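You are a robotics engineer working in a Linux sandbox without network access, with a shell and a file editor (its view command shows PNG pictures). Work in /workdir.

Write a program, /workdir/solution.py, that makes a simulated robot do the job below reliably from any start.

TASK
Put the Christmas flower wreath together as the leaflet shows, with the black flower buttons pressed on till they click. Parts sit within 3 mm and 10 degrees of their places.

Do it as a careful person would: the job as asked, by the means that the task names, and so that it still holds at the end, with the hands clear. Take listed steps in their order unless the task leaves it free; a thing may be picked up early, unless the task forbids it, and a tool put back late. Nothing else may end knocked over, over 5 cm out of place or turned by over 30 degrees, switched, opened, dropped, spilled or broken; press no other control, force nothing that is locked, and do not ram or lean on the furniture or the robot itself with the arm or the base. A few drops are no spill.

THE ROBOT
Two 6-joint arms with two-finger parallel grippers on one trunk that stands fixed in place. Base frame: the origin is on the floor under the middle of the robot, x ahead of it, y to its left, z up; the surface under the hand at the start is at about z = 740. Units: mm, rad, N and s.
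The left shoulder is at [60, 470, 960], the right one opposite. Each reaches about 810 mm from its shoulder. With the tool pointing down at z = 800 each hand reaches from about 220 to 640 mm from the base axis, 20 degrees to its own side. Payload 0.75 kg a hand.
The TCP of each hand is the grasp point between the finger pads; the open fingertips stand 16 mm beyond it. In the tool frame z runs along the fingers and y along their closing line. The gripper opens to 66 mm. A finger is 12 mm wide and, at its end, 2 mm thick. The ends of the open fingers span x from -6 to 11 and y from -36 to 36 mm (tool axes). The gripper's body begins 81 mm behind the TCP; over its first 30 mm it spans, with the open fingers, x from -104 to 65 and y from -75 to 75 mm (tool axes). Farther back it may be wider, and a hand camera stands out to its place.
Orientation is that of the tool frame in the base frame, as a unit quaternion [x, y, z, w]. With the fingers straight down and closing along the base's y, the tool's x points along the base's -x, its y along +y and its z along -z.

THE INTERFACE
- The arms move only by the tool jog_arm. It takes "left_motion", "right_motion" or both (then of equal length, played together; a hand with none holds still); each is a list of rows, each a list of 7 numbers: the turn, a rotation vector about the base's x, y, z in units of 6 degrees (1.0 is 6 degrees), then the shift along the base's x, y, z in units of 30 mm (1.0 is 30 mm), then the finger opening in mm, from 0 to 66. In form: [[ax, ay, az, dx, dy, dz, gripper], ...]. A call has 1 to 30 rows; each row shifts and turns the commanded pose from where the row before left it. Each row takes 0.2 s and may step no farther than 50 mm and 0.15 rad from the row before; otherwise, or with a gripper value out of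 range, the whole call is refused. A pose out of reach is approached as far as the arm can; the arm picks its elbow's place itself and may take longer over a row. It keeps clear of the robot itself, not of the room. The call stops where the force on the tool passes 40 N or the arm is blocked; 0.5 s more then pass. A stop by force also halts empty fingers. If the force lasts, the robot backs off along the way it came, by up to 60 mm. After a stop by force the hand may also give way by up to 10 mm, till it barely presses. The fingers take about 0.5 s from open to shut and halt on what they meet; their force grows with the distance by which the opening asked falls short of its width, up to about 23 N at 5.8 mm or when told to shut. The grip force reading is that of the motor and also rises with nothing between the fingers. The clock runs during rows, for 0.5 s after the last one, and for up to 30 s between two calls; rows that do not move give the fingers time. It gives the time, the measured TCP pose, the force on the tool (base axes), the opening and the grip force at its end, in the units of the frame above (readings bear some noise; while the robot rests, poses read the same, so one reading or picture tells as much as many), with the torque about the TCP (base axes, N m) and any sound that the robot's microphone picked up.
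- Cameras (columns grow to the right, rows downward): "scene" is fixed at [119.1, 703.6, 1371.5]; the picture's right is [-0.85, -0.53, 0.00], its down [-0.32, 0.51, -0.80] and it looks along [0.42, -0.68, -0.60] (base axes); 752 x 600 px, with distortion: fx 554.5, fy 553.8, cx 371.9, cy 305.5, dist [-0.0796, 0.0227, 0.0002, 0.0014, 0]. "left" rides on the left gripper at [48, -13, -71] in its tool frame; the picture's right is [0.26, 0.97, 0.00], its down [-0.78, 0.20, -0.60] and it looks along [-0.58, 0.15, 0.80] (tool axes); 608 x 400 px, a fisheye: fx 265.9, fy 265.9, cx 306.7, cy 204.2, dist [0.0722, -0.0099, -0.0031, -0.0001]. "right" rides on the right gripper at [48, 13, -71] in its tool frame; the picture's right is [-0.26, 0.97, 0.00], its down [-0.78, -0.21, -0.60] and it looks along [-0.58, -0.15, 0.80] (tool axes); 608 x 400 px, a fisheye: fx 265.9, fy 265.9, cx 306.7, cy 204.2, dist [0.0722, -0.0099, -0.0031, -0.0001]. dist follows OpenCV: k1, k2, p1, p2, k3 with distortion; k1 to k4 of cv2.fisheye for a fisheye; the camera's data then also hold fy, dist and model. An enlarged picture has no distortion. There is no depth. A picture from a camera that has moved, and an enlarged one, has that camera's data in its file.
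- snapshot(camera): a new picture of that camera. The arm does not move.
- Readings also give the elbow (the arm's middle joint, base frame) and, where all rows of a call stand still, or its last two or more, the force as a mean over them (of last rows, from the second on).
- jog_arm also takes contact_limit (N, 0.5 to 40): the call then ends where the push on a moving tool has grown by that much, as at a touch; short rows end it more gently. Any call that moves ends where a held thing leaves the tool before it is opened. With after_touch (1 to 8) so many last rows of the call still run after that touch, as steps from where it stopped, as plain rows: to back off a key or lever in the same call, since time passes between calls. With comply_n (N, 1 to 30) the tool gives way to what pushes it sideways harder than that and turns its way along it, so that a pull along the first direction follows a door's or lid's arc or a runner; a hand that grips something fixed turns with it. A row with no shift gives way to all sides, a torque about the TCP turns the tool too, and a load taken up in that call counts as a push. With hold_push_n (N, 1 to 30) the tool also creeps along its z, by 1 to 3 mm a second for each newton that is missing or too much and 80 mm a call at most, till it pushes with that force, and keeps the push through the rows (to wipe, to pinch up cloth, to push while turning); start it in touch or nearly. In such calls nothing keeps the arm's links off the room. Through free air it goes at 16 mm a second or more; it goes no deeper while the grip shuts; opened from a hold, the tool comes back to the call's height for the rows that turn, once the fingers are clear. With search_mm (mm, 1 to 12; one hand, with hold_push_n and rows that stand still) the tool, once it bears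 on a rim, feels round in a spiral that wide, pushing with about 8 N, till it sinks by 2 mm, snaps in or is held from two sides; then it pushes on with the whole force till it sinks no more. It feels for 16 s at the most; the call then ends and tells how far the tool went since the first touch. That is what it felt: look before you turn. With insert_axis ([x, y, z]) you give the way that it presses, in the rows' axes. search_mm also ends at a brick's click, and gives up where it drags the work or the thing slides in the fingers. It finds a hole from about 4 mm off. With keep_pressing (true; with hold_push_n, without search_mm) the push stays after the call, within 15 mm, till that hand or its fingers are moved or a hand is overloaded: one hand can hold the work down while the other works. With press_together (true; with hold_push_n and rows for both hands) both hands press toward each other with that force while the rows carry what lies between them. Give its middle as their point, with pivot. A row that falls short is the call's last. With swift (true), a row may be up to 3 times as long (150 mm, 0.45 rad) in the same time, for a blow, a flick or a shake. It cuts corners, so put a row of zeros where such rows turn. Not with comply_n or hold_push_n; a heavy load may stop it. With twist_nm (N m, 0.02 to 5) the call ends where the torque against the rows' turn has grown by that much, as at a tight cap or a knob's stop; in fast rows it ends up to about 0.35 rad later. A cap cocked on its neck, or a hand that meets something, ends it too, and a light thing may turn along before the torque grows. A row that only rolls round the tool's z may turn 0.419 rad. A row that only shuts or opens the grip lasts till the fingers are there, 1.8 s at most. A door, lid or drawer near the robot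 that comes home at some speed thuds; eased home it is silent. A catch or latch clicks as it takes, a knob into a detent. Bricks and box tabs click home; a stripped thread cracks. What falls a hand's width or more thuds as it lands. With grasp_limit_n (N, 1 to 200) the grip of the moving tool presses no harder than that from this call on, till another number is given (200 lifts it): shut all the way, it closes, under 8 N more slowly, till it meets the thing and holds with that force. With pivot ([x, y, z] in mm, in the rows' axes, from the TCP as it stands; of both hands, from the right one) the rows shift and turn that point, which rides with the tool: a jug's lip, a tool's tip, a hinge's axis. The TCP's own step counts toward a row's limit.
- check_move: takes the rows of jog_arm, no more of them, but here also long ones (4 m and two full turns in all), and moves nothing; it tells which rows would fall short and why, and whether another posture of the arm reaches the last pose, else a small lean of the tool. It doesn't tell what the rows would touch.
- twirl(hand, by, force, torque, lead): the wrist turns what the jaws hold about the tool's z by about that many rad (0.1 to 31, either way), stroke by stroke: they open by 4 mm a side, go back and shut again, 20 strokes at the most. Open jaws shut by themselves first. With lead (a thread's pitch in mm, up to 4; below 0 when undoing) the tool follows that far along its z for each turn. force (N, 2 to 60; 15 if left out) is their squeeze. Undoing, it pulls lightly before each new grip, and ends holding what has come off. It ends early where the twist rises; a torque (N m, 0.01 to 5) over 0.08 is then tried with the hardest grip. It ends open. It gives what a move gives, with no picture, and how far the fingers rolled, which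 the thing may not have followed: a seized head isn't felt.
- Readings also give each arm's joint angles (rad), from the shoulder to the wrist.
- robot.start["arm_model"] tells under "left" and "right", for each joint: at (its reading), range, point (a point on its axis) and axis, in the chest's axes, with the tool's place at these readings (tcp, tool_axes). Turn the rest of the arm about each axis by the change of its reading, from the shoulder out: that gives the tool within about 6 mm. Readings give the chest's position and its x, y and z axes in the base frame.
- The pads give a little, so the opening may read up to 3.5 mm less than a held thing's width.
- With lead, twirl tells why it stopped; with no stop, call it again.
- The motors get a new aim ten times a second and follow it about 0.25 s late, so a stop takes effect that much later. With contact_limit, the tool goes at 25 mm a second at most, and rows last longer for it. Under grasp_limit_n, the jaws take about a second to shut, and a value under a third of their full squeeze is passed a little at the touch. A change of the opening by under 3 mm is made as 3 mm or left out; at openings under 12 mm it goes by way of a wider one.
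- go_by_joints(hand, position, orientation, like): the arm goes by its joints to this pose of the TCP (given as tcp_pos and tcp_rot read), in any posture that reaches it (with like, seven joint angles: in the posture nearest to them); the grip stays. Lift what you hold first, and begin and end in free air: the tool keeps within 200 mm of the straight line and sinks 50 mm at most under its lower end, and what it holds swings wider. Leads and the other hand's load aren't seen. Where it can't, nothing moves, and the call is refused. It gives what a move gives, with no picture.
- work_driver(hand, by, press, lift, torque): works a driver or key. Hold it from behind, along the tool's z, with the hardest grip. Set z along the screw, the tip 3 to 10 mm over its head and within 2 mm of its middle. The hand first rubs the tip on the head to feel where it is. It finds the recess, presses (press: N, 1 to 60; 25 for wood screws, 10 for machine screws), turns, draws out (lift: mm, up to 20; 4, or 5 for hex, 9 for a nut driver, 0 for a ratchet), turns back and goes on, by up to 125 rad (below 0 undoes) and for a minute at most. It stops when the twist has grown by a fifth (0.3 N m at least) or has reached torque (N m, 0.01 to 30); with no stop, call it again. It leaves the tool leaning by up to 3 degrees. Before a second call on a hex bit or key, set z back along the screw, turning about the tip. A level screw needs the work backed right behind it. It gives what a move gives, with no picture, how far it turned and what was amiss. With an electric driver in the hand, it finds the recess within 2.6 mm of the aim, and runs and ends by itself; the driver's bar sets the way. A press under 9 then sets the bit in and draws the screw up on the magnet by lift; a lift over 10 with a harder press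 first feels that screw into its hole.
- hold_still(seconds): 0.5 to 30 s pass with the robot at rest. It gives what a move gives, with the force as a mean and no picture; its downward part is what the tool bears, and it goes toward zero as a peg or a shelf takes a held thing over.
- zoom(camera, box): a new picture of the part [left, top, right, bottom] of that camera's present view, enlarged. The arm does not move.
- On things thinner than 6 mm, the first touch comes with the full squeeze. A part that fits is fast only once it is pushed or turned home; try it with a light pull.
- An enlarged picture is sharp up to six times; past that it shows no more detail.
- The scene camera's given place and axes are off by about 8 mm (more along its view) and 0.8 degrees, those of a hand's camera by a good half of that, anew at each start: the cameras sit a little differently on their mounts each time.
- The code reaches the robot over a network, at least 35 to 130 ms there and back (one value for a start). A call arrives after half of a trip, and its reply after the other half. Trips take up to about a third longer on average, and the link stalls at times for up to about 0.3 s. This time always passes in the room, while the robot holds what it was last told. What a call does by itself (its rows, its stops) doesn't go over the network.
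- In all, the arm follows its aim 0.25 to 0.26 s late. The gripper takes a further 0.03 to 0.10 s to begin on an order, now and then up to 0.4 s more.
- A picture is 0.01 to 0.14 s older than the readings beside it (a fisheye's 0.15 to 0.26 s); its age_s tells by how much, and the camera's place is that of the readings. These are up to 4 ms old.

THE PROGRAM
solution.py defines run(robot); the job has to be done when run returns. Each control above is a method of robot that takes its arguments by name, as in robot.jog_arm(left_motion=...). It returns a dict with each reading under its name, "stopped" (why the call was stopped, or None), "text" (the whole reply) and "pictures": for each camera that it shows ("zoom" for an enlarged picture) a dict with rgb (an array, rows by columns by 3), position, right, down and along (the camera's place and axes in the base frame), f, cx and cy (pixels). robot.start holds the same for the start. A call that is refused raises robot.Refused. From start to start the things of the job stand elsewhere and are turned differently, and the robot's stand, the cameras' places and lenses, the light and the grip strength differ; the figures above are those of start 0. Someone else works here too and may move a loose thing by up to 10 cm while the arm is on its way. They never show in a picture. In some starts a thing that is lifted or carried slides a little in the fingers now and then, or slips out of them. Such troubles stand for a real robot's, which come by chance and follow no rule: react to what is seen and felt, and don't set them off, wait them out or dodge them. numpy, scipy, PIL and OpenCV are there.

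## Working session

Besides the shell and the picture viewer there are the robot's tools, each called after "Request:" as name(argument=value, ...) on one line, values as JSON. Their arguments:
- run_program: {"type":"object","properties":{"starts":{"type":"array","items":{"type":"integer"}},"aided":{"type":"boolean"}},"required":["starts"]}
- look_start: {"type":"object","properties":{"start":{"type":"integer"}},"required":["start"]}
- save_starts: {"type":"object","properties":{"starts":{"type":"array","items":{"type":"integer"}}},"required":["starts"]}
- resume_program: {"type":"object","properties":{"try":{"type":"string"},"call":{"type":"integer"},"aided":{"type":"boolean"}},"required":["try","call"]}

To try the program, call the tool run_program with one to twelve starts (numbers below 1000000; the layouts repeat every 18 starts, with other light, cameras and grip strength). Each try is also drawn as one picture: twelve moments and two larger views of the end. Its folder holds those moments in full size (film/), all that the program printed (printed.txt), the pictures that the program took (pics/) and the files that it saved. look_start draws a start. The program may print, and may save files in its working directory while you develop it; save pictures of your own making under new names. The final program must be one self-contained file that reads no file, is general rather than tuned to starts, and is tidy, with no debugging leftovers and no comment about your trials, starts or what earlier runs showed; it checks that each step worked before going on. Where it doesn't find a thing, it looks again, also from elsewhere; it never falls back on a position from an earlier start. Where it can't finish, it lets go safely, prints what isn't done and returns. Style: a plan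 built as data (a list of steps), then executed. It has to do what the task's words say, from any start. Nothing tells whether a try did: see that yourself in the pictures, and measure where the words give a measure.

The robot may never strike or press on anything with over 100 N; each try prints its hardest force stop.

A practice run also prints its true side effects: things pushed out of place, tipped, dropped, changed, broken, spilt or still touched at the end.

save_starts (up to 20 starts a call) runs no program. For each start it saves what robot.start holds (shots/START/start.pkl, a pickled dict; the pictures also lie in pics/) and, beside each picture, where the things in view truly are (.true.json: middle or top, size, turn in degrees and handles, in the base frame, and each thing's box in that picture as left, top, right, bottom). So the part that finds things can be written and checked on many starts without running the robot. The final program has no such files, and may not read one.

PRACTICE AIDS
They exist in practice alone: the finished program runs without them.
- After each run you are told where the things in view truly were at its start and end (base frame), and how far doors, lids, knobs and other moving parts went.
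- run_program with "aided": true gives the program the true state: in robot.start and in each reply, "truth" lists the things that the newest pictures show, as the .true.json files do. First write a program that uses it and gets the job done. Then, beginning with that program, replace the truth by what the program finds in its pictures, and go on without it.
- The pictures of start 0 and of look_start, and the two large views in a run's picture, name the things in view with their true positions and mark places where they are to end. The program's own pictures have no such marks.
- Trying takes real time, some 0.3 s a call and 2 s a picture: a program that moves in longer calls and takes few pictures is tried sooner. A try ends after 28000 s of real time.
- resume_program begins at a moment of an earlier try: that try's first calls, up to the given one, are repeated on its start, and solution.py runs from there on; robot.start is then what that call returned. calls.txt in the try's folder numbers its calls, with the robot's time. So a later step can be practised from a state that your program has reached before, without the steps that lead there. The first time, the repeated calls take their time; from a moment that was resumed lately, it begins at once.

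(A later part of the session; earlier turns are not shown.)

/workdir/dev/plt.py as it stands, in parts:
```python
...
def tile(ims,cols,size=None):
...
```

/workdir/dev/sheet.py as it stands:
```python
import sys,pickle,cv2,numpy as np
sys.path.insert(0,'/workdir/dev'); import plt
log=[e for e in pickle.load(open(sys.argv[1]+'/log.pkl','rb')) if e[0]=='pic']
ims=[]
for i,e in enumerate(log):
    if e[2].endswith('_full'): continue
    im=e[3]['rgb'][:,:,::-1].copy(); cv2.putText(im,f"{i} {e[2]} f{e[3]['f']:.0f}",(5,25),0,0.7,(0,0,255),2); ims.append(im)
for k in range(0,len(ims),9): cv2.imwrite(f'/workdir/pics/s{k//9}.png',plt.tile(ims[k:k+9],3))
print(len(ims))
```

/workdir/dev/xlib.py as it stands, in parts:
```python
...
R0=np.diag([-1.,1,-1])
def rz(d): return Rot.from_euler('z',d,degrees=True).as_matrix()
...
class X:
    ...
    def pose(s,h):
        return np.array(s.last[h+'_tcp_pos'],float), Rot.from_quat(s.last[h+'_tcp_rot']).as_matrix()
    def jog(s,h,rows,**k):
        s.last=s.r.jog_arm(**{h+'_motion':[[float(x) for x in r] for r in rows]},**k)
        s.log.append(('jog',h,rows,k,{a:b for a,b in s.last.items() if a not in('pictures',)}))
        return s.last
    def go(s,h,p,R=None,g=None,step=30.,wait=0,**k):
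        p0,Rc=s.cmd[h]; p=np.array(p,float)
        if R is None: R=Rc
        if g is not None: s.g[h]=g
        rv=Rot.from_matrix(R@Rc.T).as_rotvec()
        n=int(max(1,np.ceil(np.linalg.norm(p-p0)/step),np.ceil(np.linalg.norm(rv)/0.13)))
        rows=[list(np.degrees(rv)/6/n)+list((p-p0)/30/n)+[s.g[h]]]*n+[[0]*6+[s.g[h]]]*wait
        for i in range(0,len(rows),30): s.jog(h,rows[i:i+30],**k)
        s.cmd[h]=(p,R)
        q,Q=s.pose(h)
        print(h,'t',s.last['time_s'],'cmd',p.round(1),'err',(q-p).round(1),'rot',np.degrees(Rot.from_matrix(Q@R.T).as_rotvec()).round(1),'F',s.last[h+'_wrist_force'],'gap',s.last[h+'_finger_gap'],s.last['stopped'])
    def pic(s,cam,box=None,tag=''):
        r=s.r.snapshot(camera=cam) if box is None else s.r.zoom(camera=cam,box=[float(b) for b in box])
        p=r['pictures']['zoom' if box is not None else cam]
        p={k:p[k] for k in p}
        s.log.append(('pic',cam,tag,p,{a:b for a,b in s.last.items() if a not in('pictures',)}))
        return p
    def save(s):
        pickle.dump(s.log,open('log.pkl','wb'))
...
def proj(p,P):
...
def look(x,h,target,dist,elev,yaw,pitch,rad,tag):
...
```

View /workdir/pics/s0.png

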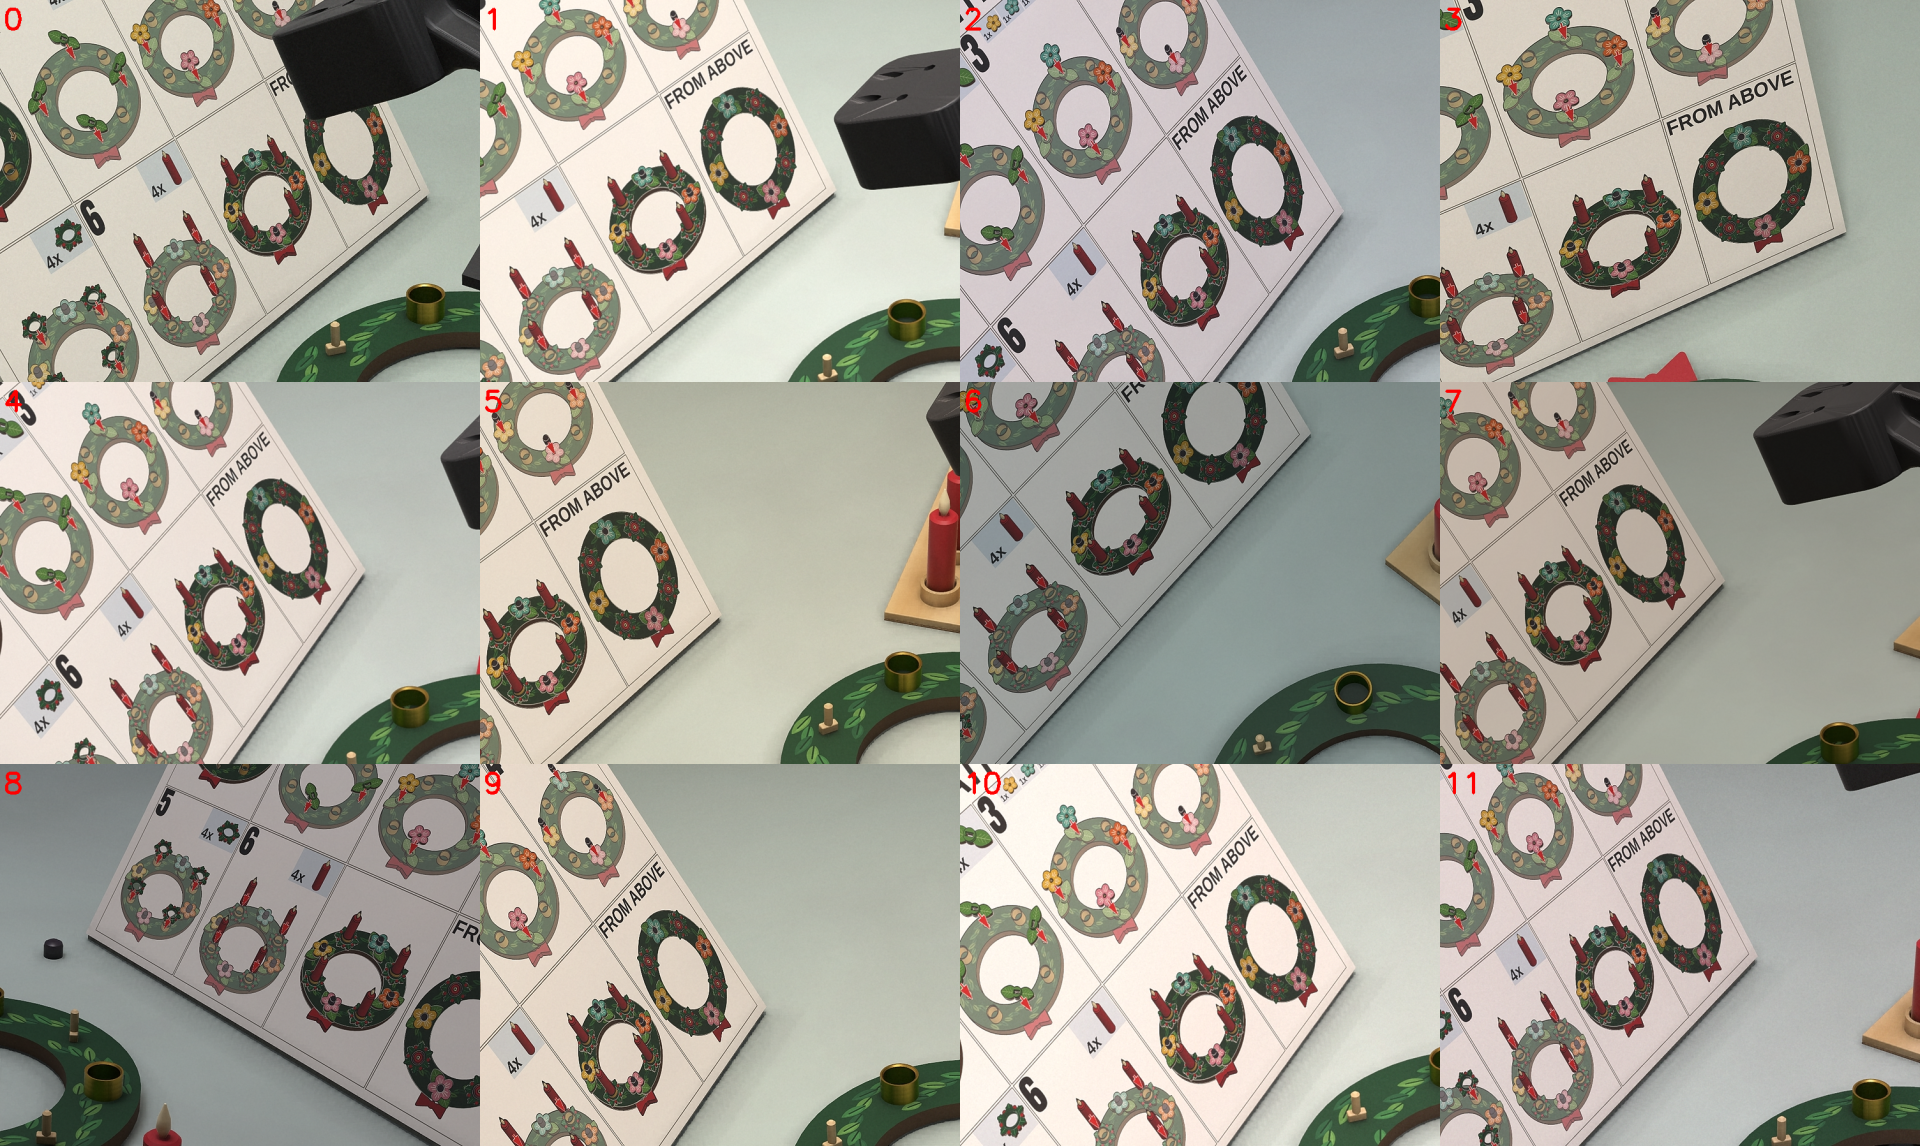

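View /workdir/pics/s1.png

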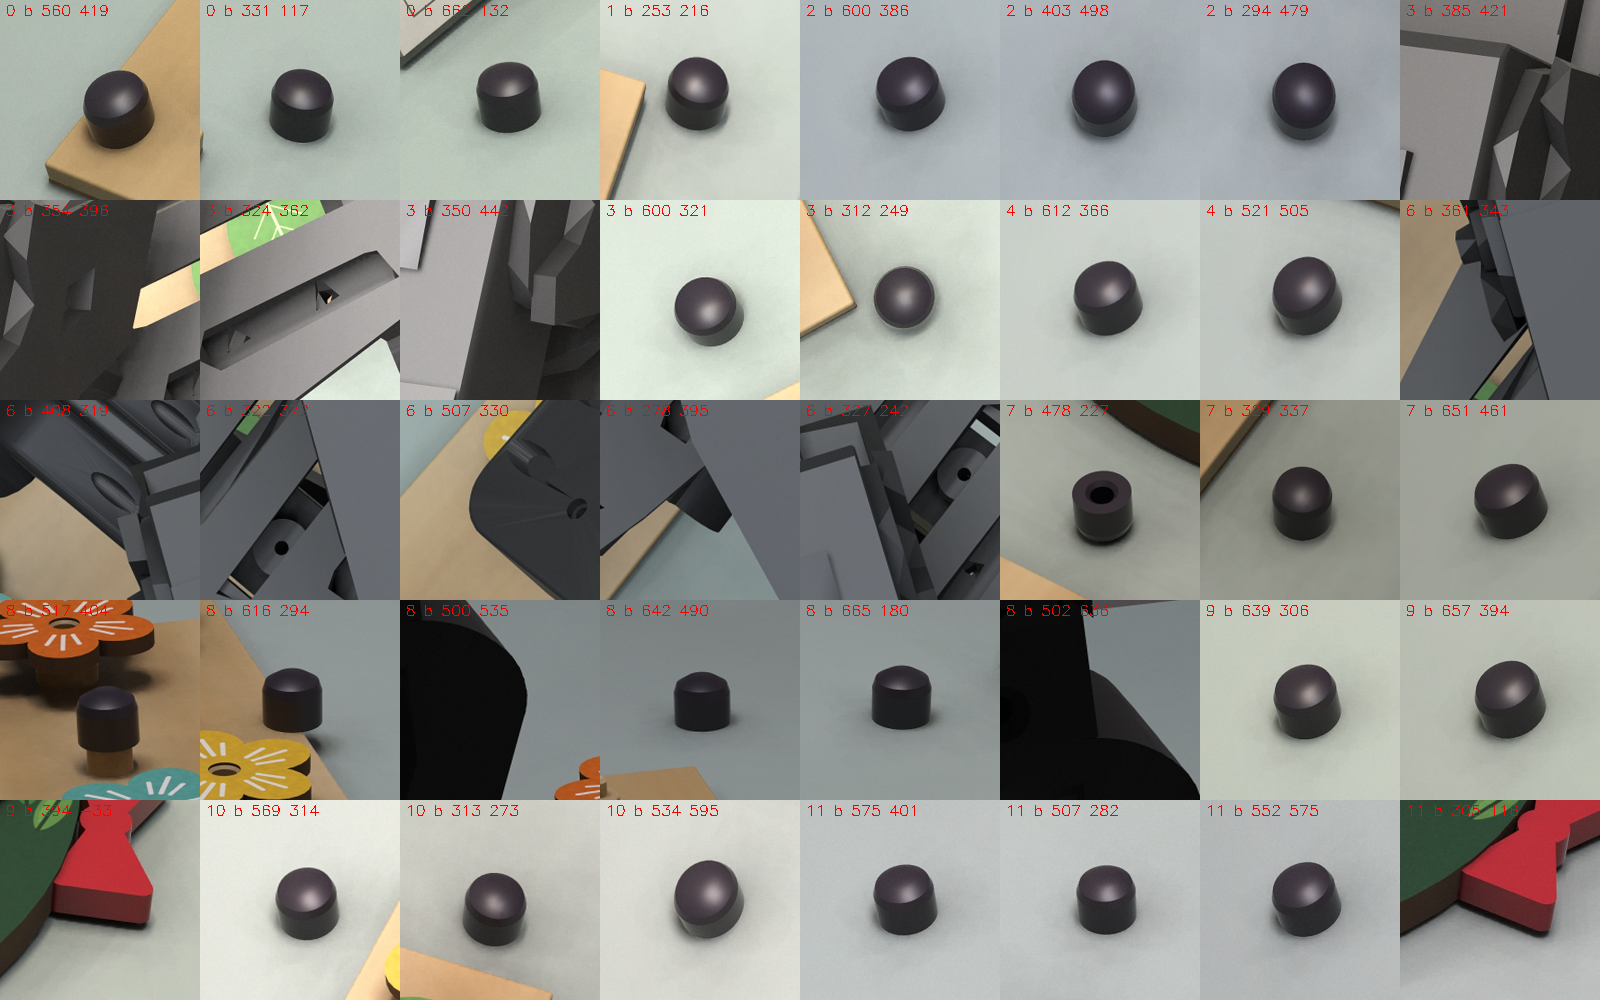

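Request:
save_starts(starts=[18,19,20,22,25,28,32,35,43,46,61,64,30,31,33,34,1007,1010,5003,777])

```text
shots/18: start.pkl, pics/000_scene.true.json, pics/000_right.true.json, pics/000_left.true.json
shots/19: start.pkl, pics/000_scene.true.json, pics/000_right.true.json, pics/000_left.true.json
shots/20: start.pkl, pics/000_scene.true.json, pics/000_right.true.json, pics/000_left.true.json
shots/22: start.pkl, pics/000_scene.true.json, pics/000_right.true.json, pics/000_left.true.json
shots/25: start.pkl, pics/000_scene.true.json, pics/000_right.true.json, pics/000_left.true.json
shots/28: start.pkl, pics/000_scene.true.json, pics/000_right.true.json, pics/000_left.true.json
shots/32: start.pkl, pics/000_scene.true.json, pics/000_right.true.json, pics/000_left.true.json
shots/35: start.pkl, pics/000_scene.true.json, pics/000_right.true.json, pics/000_left.true.json
shots/43: start.pkl, pics/000_scene.true.json, pics/000_right.true.json, pics/000_left.true.json
shots/46: start.pkl, pics/000_scene.true.json, pics/000_right.true.json, pics/000_left.true.json
shots/61: start.pkl, pics/000_scene.true.json, pics/000_right.true.json, pics/000_left.true.json
shots/64: start.pkl, pics/000_scene.true.json, pics/000_right.true.json, pics/000_left.true.json
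shots/30: start.pkl, pics/000_scene.true.json, pics/000_right.true.json, pics/000_left.true.json
shots/31: start.pkl, pics/000_scene.true.json, pics/000_right.true.json, pics/000_left.true.json
shots/33: start.pkl, pics/000_scene.true.json, pics/000_right.true.json, pics/000_left.true.json
shots/34: start.pkl, pics/000_scene.true.json, pics/000_right.true.json, pics/000_left.true.json
shots/1007: start.pkl, pics/000_scene.true.json, pics/000_right.true.json, pics/000_left.true.json
shots/1010: start.pkl, pics/000_scene.true.json, pics/000_right.true.json, pics/000_left.true.json
shots/5003: start.pkl, pics/000_scene.true.json, pics/000_right.true.json, pics/000_left.true.json
shots/777: start.pkl, pics/000_scene.true.json, pics/000_right.true.json, pics/000_left.true.json
```

```bash
cd /workdir; cat > /tmp/c.py <<'EOF'
import sys; sys.path.insert(0,'dev')
from xlib import *
import json, plt
ims=[]
for s in [7,25,43,61,10,28,46,64,0,18,4,22,14,32,17,35]:
    st=pickle.load(open(f'shots/{s}/start.pkl','rb'))
    p=st['pictures']['scene']
    xs=np.arange(720,220,-1.);ys=np.arange(650,150,-1.)
    X_,Y_=np.meshgrid(xs,ys,indexing='ij')
    uv=proj(p,np.c_[X_.ravel(),Y_.ravel(),np.full(X_.size,744.)]).reshape(len(xs),len(ys),2).astype(np.float32)
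    im=cv2.remap(p['rgb'][:,:,::-1],uv[...,0],uv[...,1],cv2.INTER_CUBIC)
    cv2.putText(im,str(s),(10,30),0,1,(0,0,255),2)
    ims.append(im)
cv2.imwrite('pics/m0.png',plt.tile(ims,4,420))
EOF
python3 /tmp/c.py
```

```text
(no output)
```

View /workdir/pics/m0.png

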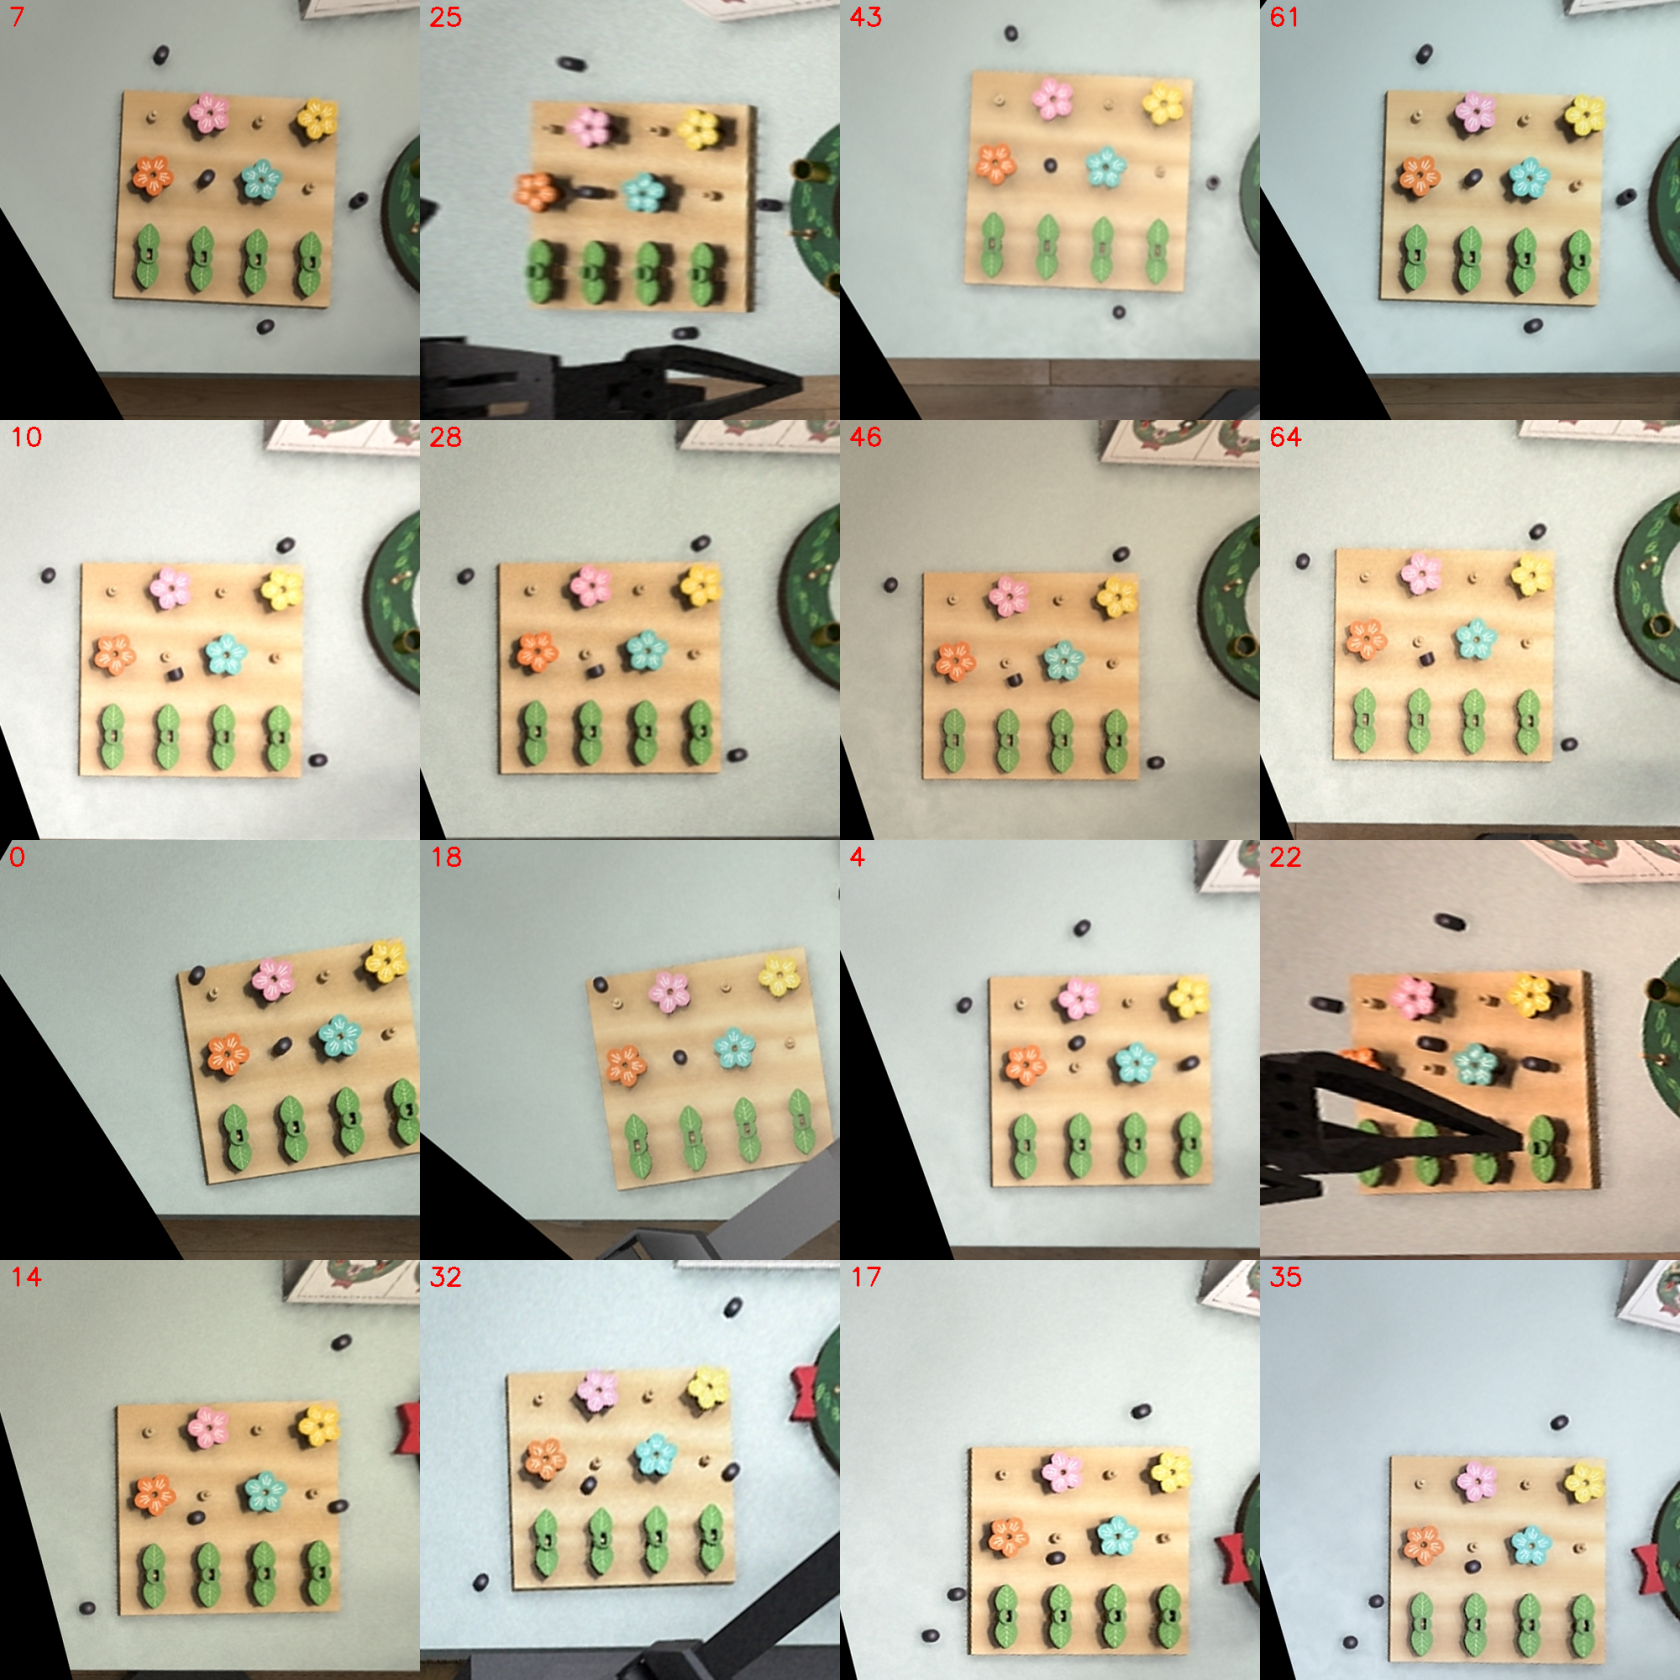

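```bash
cd /workdir; cat >> dev/xlib.py <<'EOF'
def sync(x,h,p,R):
    x.last=x.r.go_by_joints(hand=h,position=[float(v) for v in p],orientation=[float(v) for v in Rot.from_matrix(R).as_quat()])
    x.cmd[h]=(np.array(p,float),R); q,Q=x.pose(h)
    x.log.append(('sync',h,(np.array(p,float),R),{},{a:b for a,b in x.last.items() if a not in('pictures',)}))
    print('sync',h,x.last['time_s'],(q-p).round(1),np.degrees(Rot.from_matrix(Q@R.T).as_rotvec()).round(1))
EOF
cat > dev/e4.py <<'EOF'
def run(robot):
    x=X(robot)
    sync(x,'left',[400,130,960],rz(-40)@R0)
    C=np.array([394,70,752.])
    def at(a,r=96,z=10): return C+[r*np.cos(np.radians(101+a)),r*np.sin(np.radians(101+a)),z]
    look(x,'left',C,290,12,-50,10,[140],'ring')
    for a in (0,90,180,270):
        look(x,'left',at(a,70,0),170 if a%180==0 else 190,8,-50,15 if a<100 else -5,[85],'part%d'%a)
    look(x,'left',at(0),150,0,-50,25,[60,22],'peg')
    look(x,'left',at(0),200,62,-50,-20,[26],'peg')
    look(x,'left',at(0),200,62,20,-20,[26],'peg')
    look(x,'left',at(90),150,5,-50,20,[22],'peg')
    look(x,'left',at(45),200,60,-50,-20,[30],'cup')
    look(x,'left',at(45),150,5,-50,20,[26],'cup')
    x.go('left',[420,330,900],R0)
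    x.go('left',[560,560,860],R0)
    for g in (66,48,21,8,0):
        x.go('left',[560,560,860],R0,g=g,wait=3)
        x.pic('left',tag='finger_full'); x.pic('left',[180,100,440,360],tag='finger%d'%g)
    x.pic('left',[260,150,350,240],tag='finger0')
    x.go('left',[420,330,900],R0,g=21)
    p=at(0,96,0)+[0,0,62]; R=rz(11)@R0
    sync(x,'left',p+[0,0,30],R)
    x.go('left',p,R); x.pic('left',tag='t_full')
    rng=np.random.default_rng(0)
    for i in range(70):
        s=[4,8,14][i%3]
        d=rng.normal(size=3)*s; d[2]=np.clip(d[2],-8,30)
        x.go('left',p+d,Rot.from_rotvec(rng.normal(size=3)*s*0.003).as_matrix()@R,wait=1); x.pic('left',tag='t_full')
    x.save()
EOF
sed -i "s/^        print(h,'t'/        if s.last['stopped'] or np.abs(q-p).max()>15: print(h,'t'/" dev/xlib.py
cat dev/xlib.py dev/e4.py > solution.py
```

```text
(no output)
```

Request:
run_program(starts=[17])

```text
start 17: the program ran to its end; ended at 130 s after 197 calls; force stops 0; side effects: none; picture: runs/007_start17/film.png
truly, at the start (base frame, mm): wreath ring middle [392.0, 81.0, 759.0], turned -169.0 degrees; wooden leaf pair middle [300.0, 476.0, 760.0], turned -180.0 degrees; pink wooden flower middle [470.0, 414.0, 760.0], turned 90.0 degrees; holly collar middle [303.0, -192.0, 761.0], turned 127.0 degrees; red battery candle middle [473.0, -137.0, 794.0], turned 97.0 degrees; wooden leaf pair middle [300.0, 412.0, 760.0], turned -180.0 degrees; orange wooden flower middle [393.0, 477.0, 760.0], turned 115.0 degrees; holly collar middle [315.0, -291.0, 761.0], turned 127.0 degrees; red battery candle middle [480.0, -192.0, 794.0], turned 97.0 degrees; wooden leaf pair middle [300.0, 348.0, 760.0], turned -180.0 degrees; teal wooden flower middle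 [393.0, 349.0, 760.0], turned 140.0 degrees; holly collar middle [393.0, -181.0, 761.0], turned 127.0 degrees; red battery candle middle [486.0, -248.0, 794.0], turned 97.0 degrees; wooden leaf pair middle [300.0, 284.0, 760.0], turned -180.0 degrees; yellow wooden flower middle [468.0, 284.0, 760.0], turned 165.0 degrees; holly collar middle [405.0, -280.0, 761.0], turned 127.0 degrees
truly, at the end (base frame, mm): wreath ring middle [323.0, 75.0, 759.0], turned -158.0 degrees; wooden leaf pair middle [300.0, 476.0, 760.0], turned -180.0 degrees; pink wooden flower middle [470.0, 414.0, 760.0], turned 90.0 degrees; holly collar middle [303.0, -192.0, 761.0], turned 127.0 degrees; red battery candle middle [473.0, -137.0, 794.0], turned 97.0 degrees; wooden leaf pair middle [300.0, 412.0, 760.0], turned -180.0 degrees; orange wooden flower middle [393.0, 477.0, 760.0], turned 115.0 degrees; holly collar middle [315.0, -291.0, 761.0], turned 127.0 degrees; red battery candle middle [480.0, -192.0, 794.0], turned 97.0 degrees; wooden leaf pair middle [300.0, 348.0, 760.0], turned -180.0 degrees; teal wooden flower middle [393.0, 349.0, 760.0], turned 140.0 degrees; holly collar middle [393.0, -181.0, 761.0], turned 127.0 degrees; red battery candle middle [486.0, -248.0, 794.0], turned 97.0 degrees; wooden leaf pair middle [300.0, 284.0, 760.0], turned -180.0 degrees; yellow wooden flower middle [468.0, 284.0, 760.0], turned 165.0 degrees; holly collar middle [405.0, -280.0, 761.0], turned 127.0 degrees
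2.5 cmd [376.1 180.3 815.5] err [ -5.    3.1 -17.6] rot [1.7 1.7 0.1] F [8.9, -9.9, -4.6] gap 21.1 None
left t 63.6 cmd [357.8 173.1 822.1] err [ -2.    3.7 -17.5] rot [ 1.5  1.4 -0.2] F [7.0, -5.7, -5.8] gap 21.1 None
left t 67.2 cmd [373.4 149.2 826.2] err [ -4.9   5.8 -19.4] rot [ 1.9  2.  -0. ] F [3.3, -1.9, -6.7] gap 21.1 None
left t 70.7 cmd [386.7 176.1 815.1] err [ -6.6   2.7 -17.7] rot [ 2.   1.5 -0.1] F [10.3, -9.1, -5.7] gap 21.1 None
left t 74.6 cmd [342.6 181.4 818.8] err [ -3.4   5.5 -15.1] rot [1.3 1.9 0. ] F [9.5, -8.6, -4.8] gap 21.1 None
left t 79.4 cmd [373.6 163.3 821.3] err [ -6.5   8.1 -19. ] rot [1.7 1.8 0.2] F [-0.2, 1.6, -6.2] gap 21.1 None
left t 84.0 cmd [371.9 175.3 816.8] err [ -5.9   3.4 -16.7] rot [1.8 1.8 0. ] F [8.0, -10.1, -4.3] gap 21.1 None
left t 86.3 cmd [373.8 166.6 811.3] err [ -6.4   5.2 -15.2] rot [ 1.9  1.7 -0. ] F [8.2, -12.4, -5.0] gap 21.1 None
left t 88.9 cmd [377.6 196.6 806. ] err [ -6.7   1.7 -16.3] rot [ 1.5  1.8 -0.2] F [9.2, -9.1, -4.5] gap 21.1 None
left t 93.9 cmd [370.7 159.5 806.9] err [ -3.3   4.1 -15.1] rot [1.2 1.5 0.2] F [8.5, -7.7, -3.6] gap 21.1 None
left t 96.6 cmd [370.3 200.  809.5] err [ -6.5   2.3 -15.7] rot [1.6 1.7 0.1] F [8.8, -8.8, -4.5] gap 21.1 None
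left t 99.1 cmd [369.  183.  808.4] err [ -5.3   3.4 -15.4] rot [ 1.6  1.8 -0.1] F [8.7, -8.7, -5.0] gap 21.1 None
left t 103.7 cmd [372.6 156.8 806. ] err [ -3.6   6.1 -17.2] rot [1.7 1.8 0.1] F [9.9, -8.8, -5.5] gap 21.1 None
left t 104.9 cmd [373.1 167.2 809.3] err [ -4.2   2.9 -16.6] rot [ 1.5  1.5 -0.3] F [6.3, -7.7, -6.5] gap 21.1 None
left t 106.0 cmd [368.  168.7 811.7] err [ -3.5   5.5 -16.2] rot [ 1.2  1.6 -0.1] F [7.6, -6.3, -5.2] gap 21.1 None
left t 107.4 cmd [392.5 173.2 821.8] err [ -8.    4.1 -18.9] rot [ 1.8  2.  -0.2] F [2.5, -3.7, -5.7] gap 21.1 None
left t 111.0 cmd [362.8 173.7 818.9] err [ -3.2   5.3 -15.2] rot [1.6 1.5 0.1] F [9.4, -9.2, -4.8] gap 21.1 None
left t 114.4 cmd [380.2 149.2 830.6] err [ -4.2   4.1 -17.6] rot [ 1.9  1.7 -0.1] F [9.6, -9.9, -4.3] gap 21.1 None
left t 119.1 cmd [370.2 172.2 817.8] err [ -2.3   5.  -17. ] rot [1.6 2.1 0.7] F [10.3, -8.7, -3.0] gap 21.1 None
left t 122.5 cmd [376.6 168.9 809.6] err [ -3.8   3.9 -17.6] rot [1.4 1.7 0. ] F [9.9, -8.6, -4.6] gap 21.1 None
left t 123.8 cmd [369.3 160.3 806.2] err [ -3.6   4.8 -15.9] rot [1.3 1.7 0.2] F [8.0, -7.2, -3.8] gap 21.1 None
left t 127.3 cmd [364.2 181.2 806. ] err [ -3.4   3.5 -15.2] rot [1.5 1.7 0.2] F [9.2, -8.8, -5.1] gap 21.1 None
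```

```bash
cd /workdir; d=$(ls -d runs/* | tail -1); echo $d; python3 dev/sheet.py $d
```

```text
runs/007_start17
18
```

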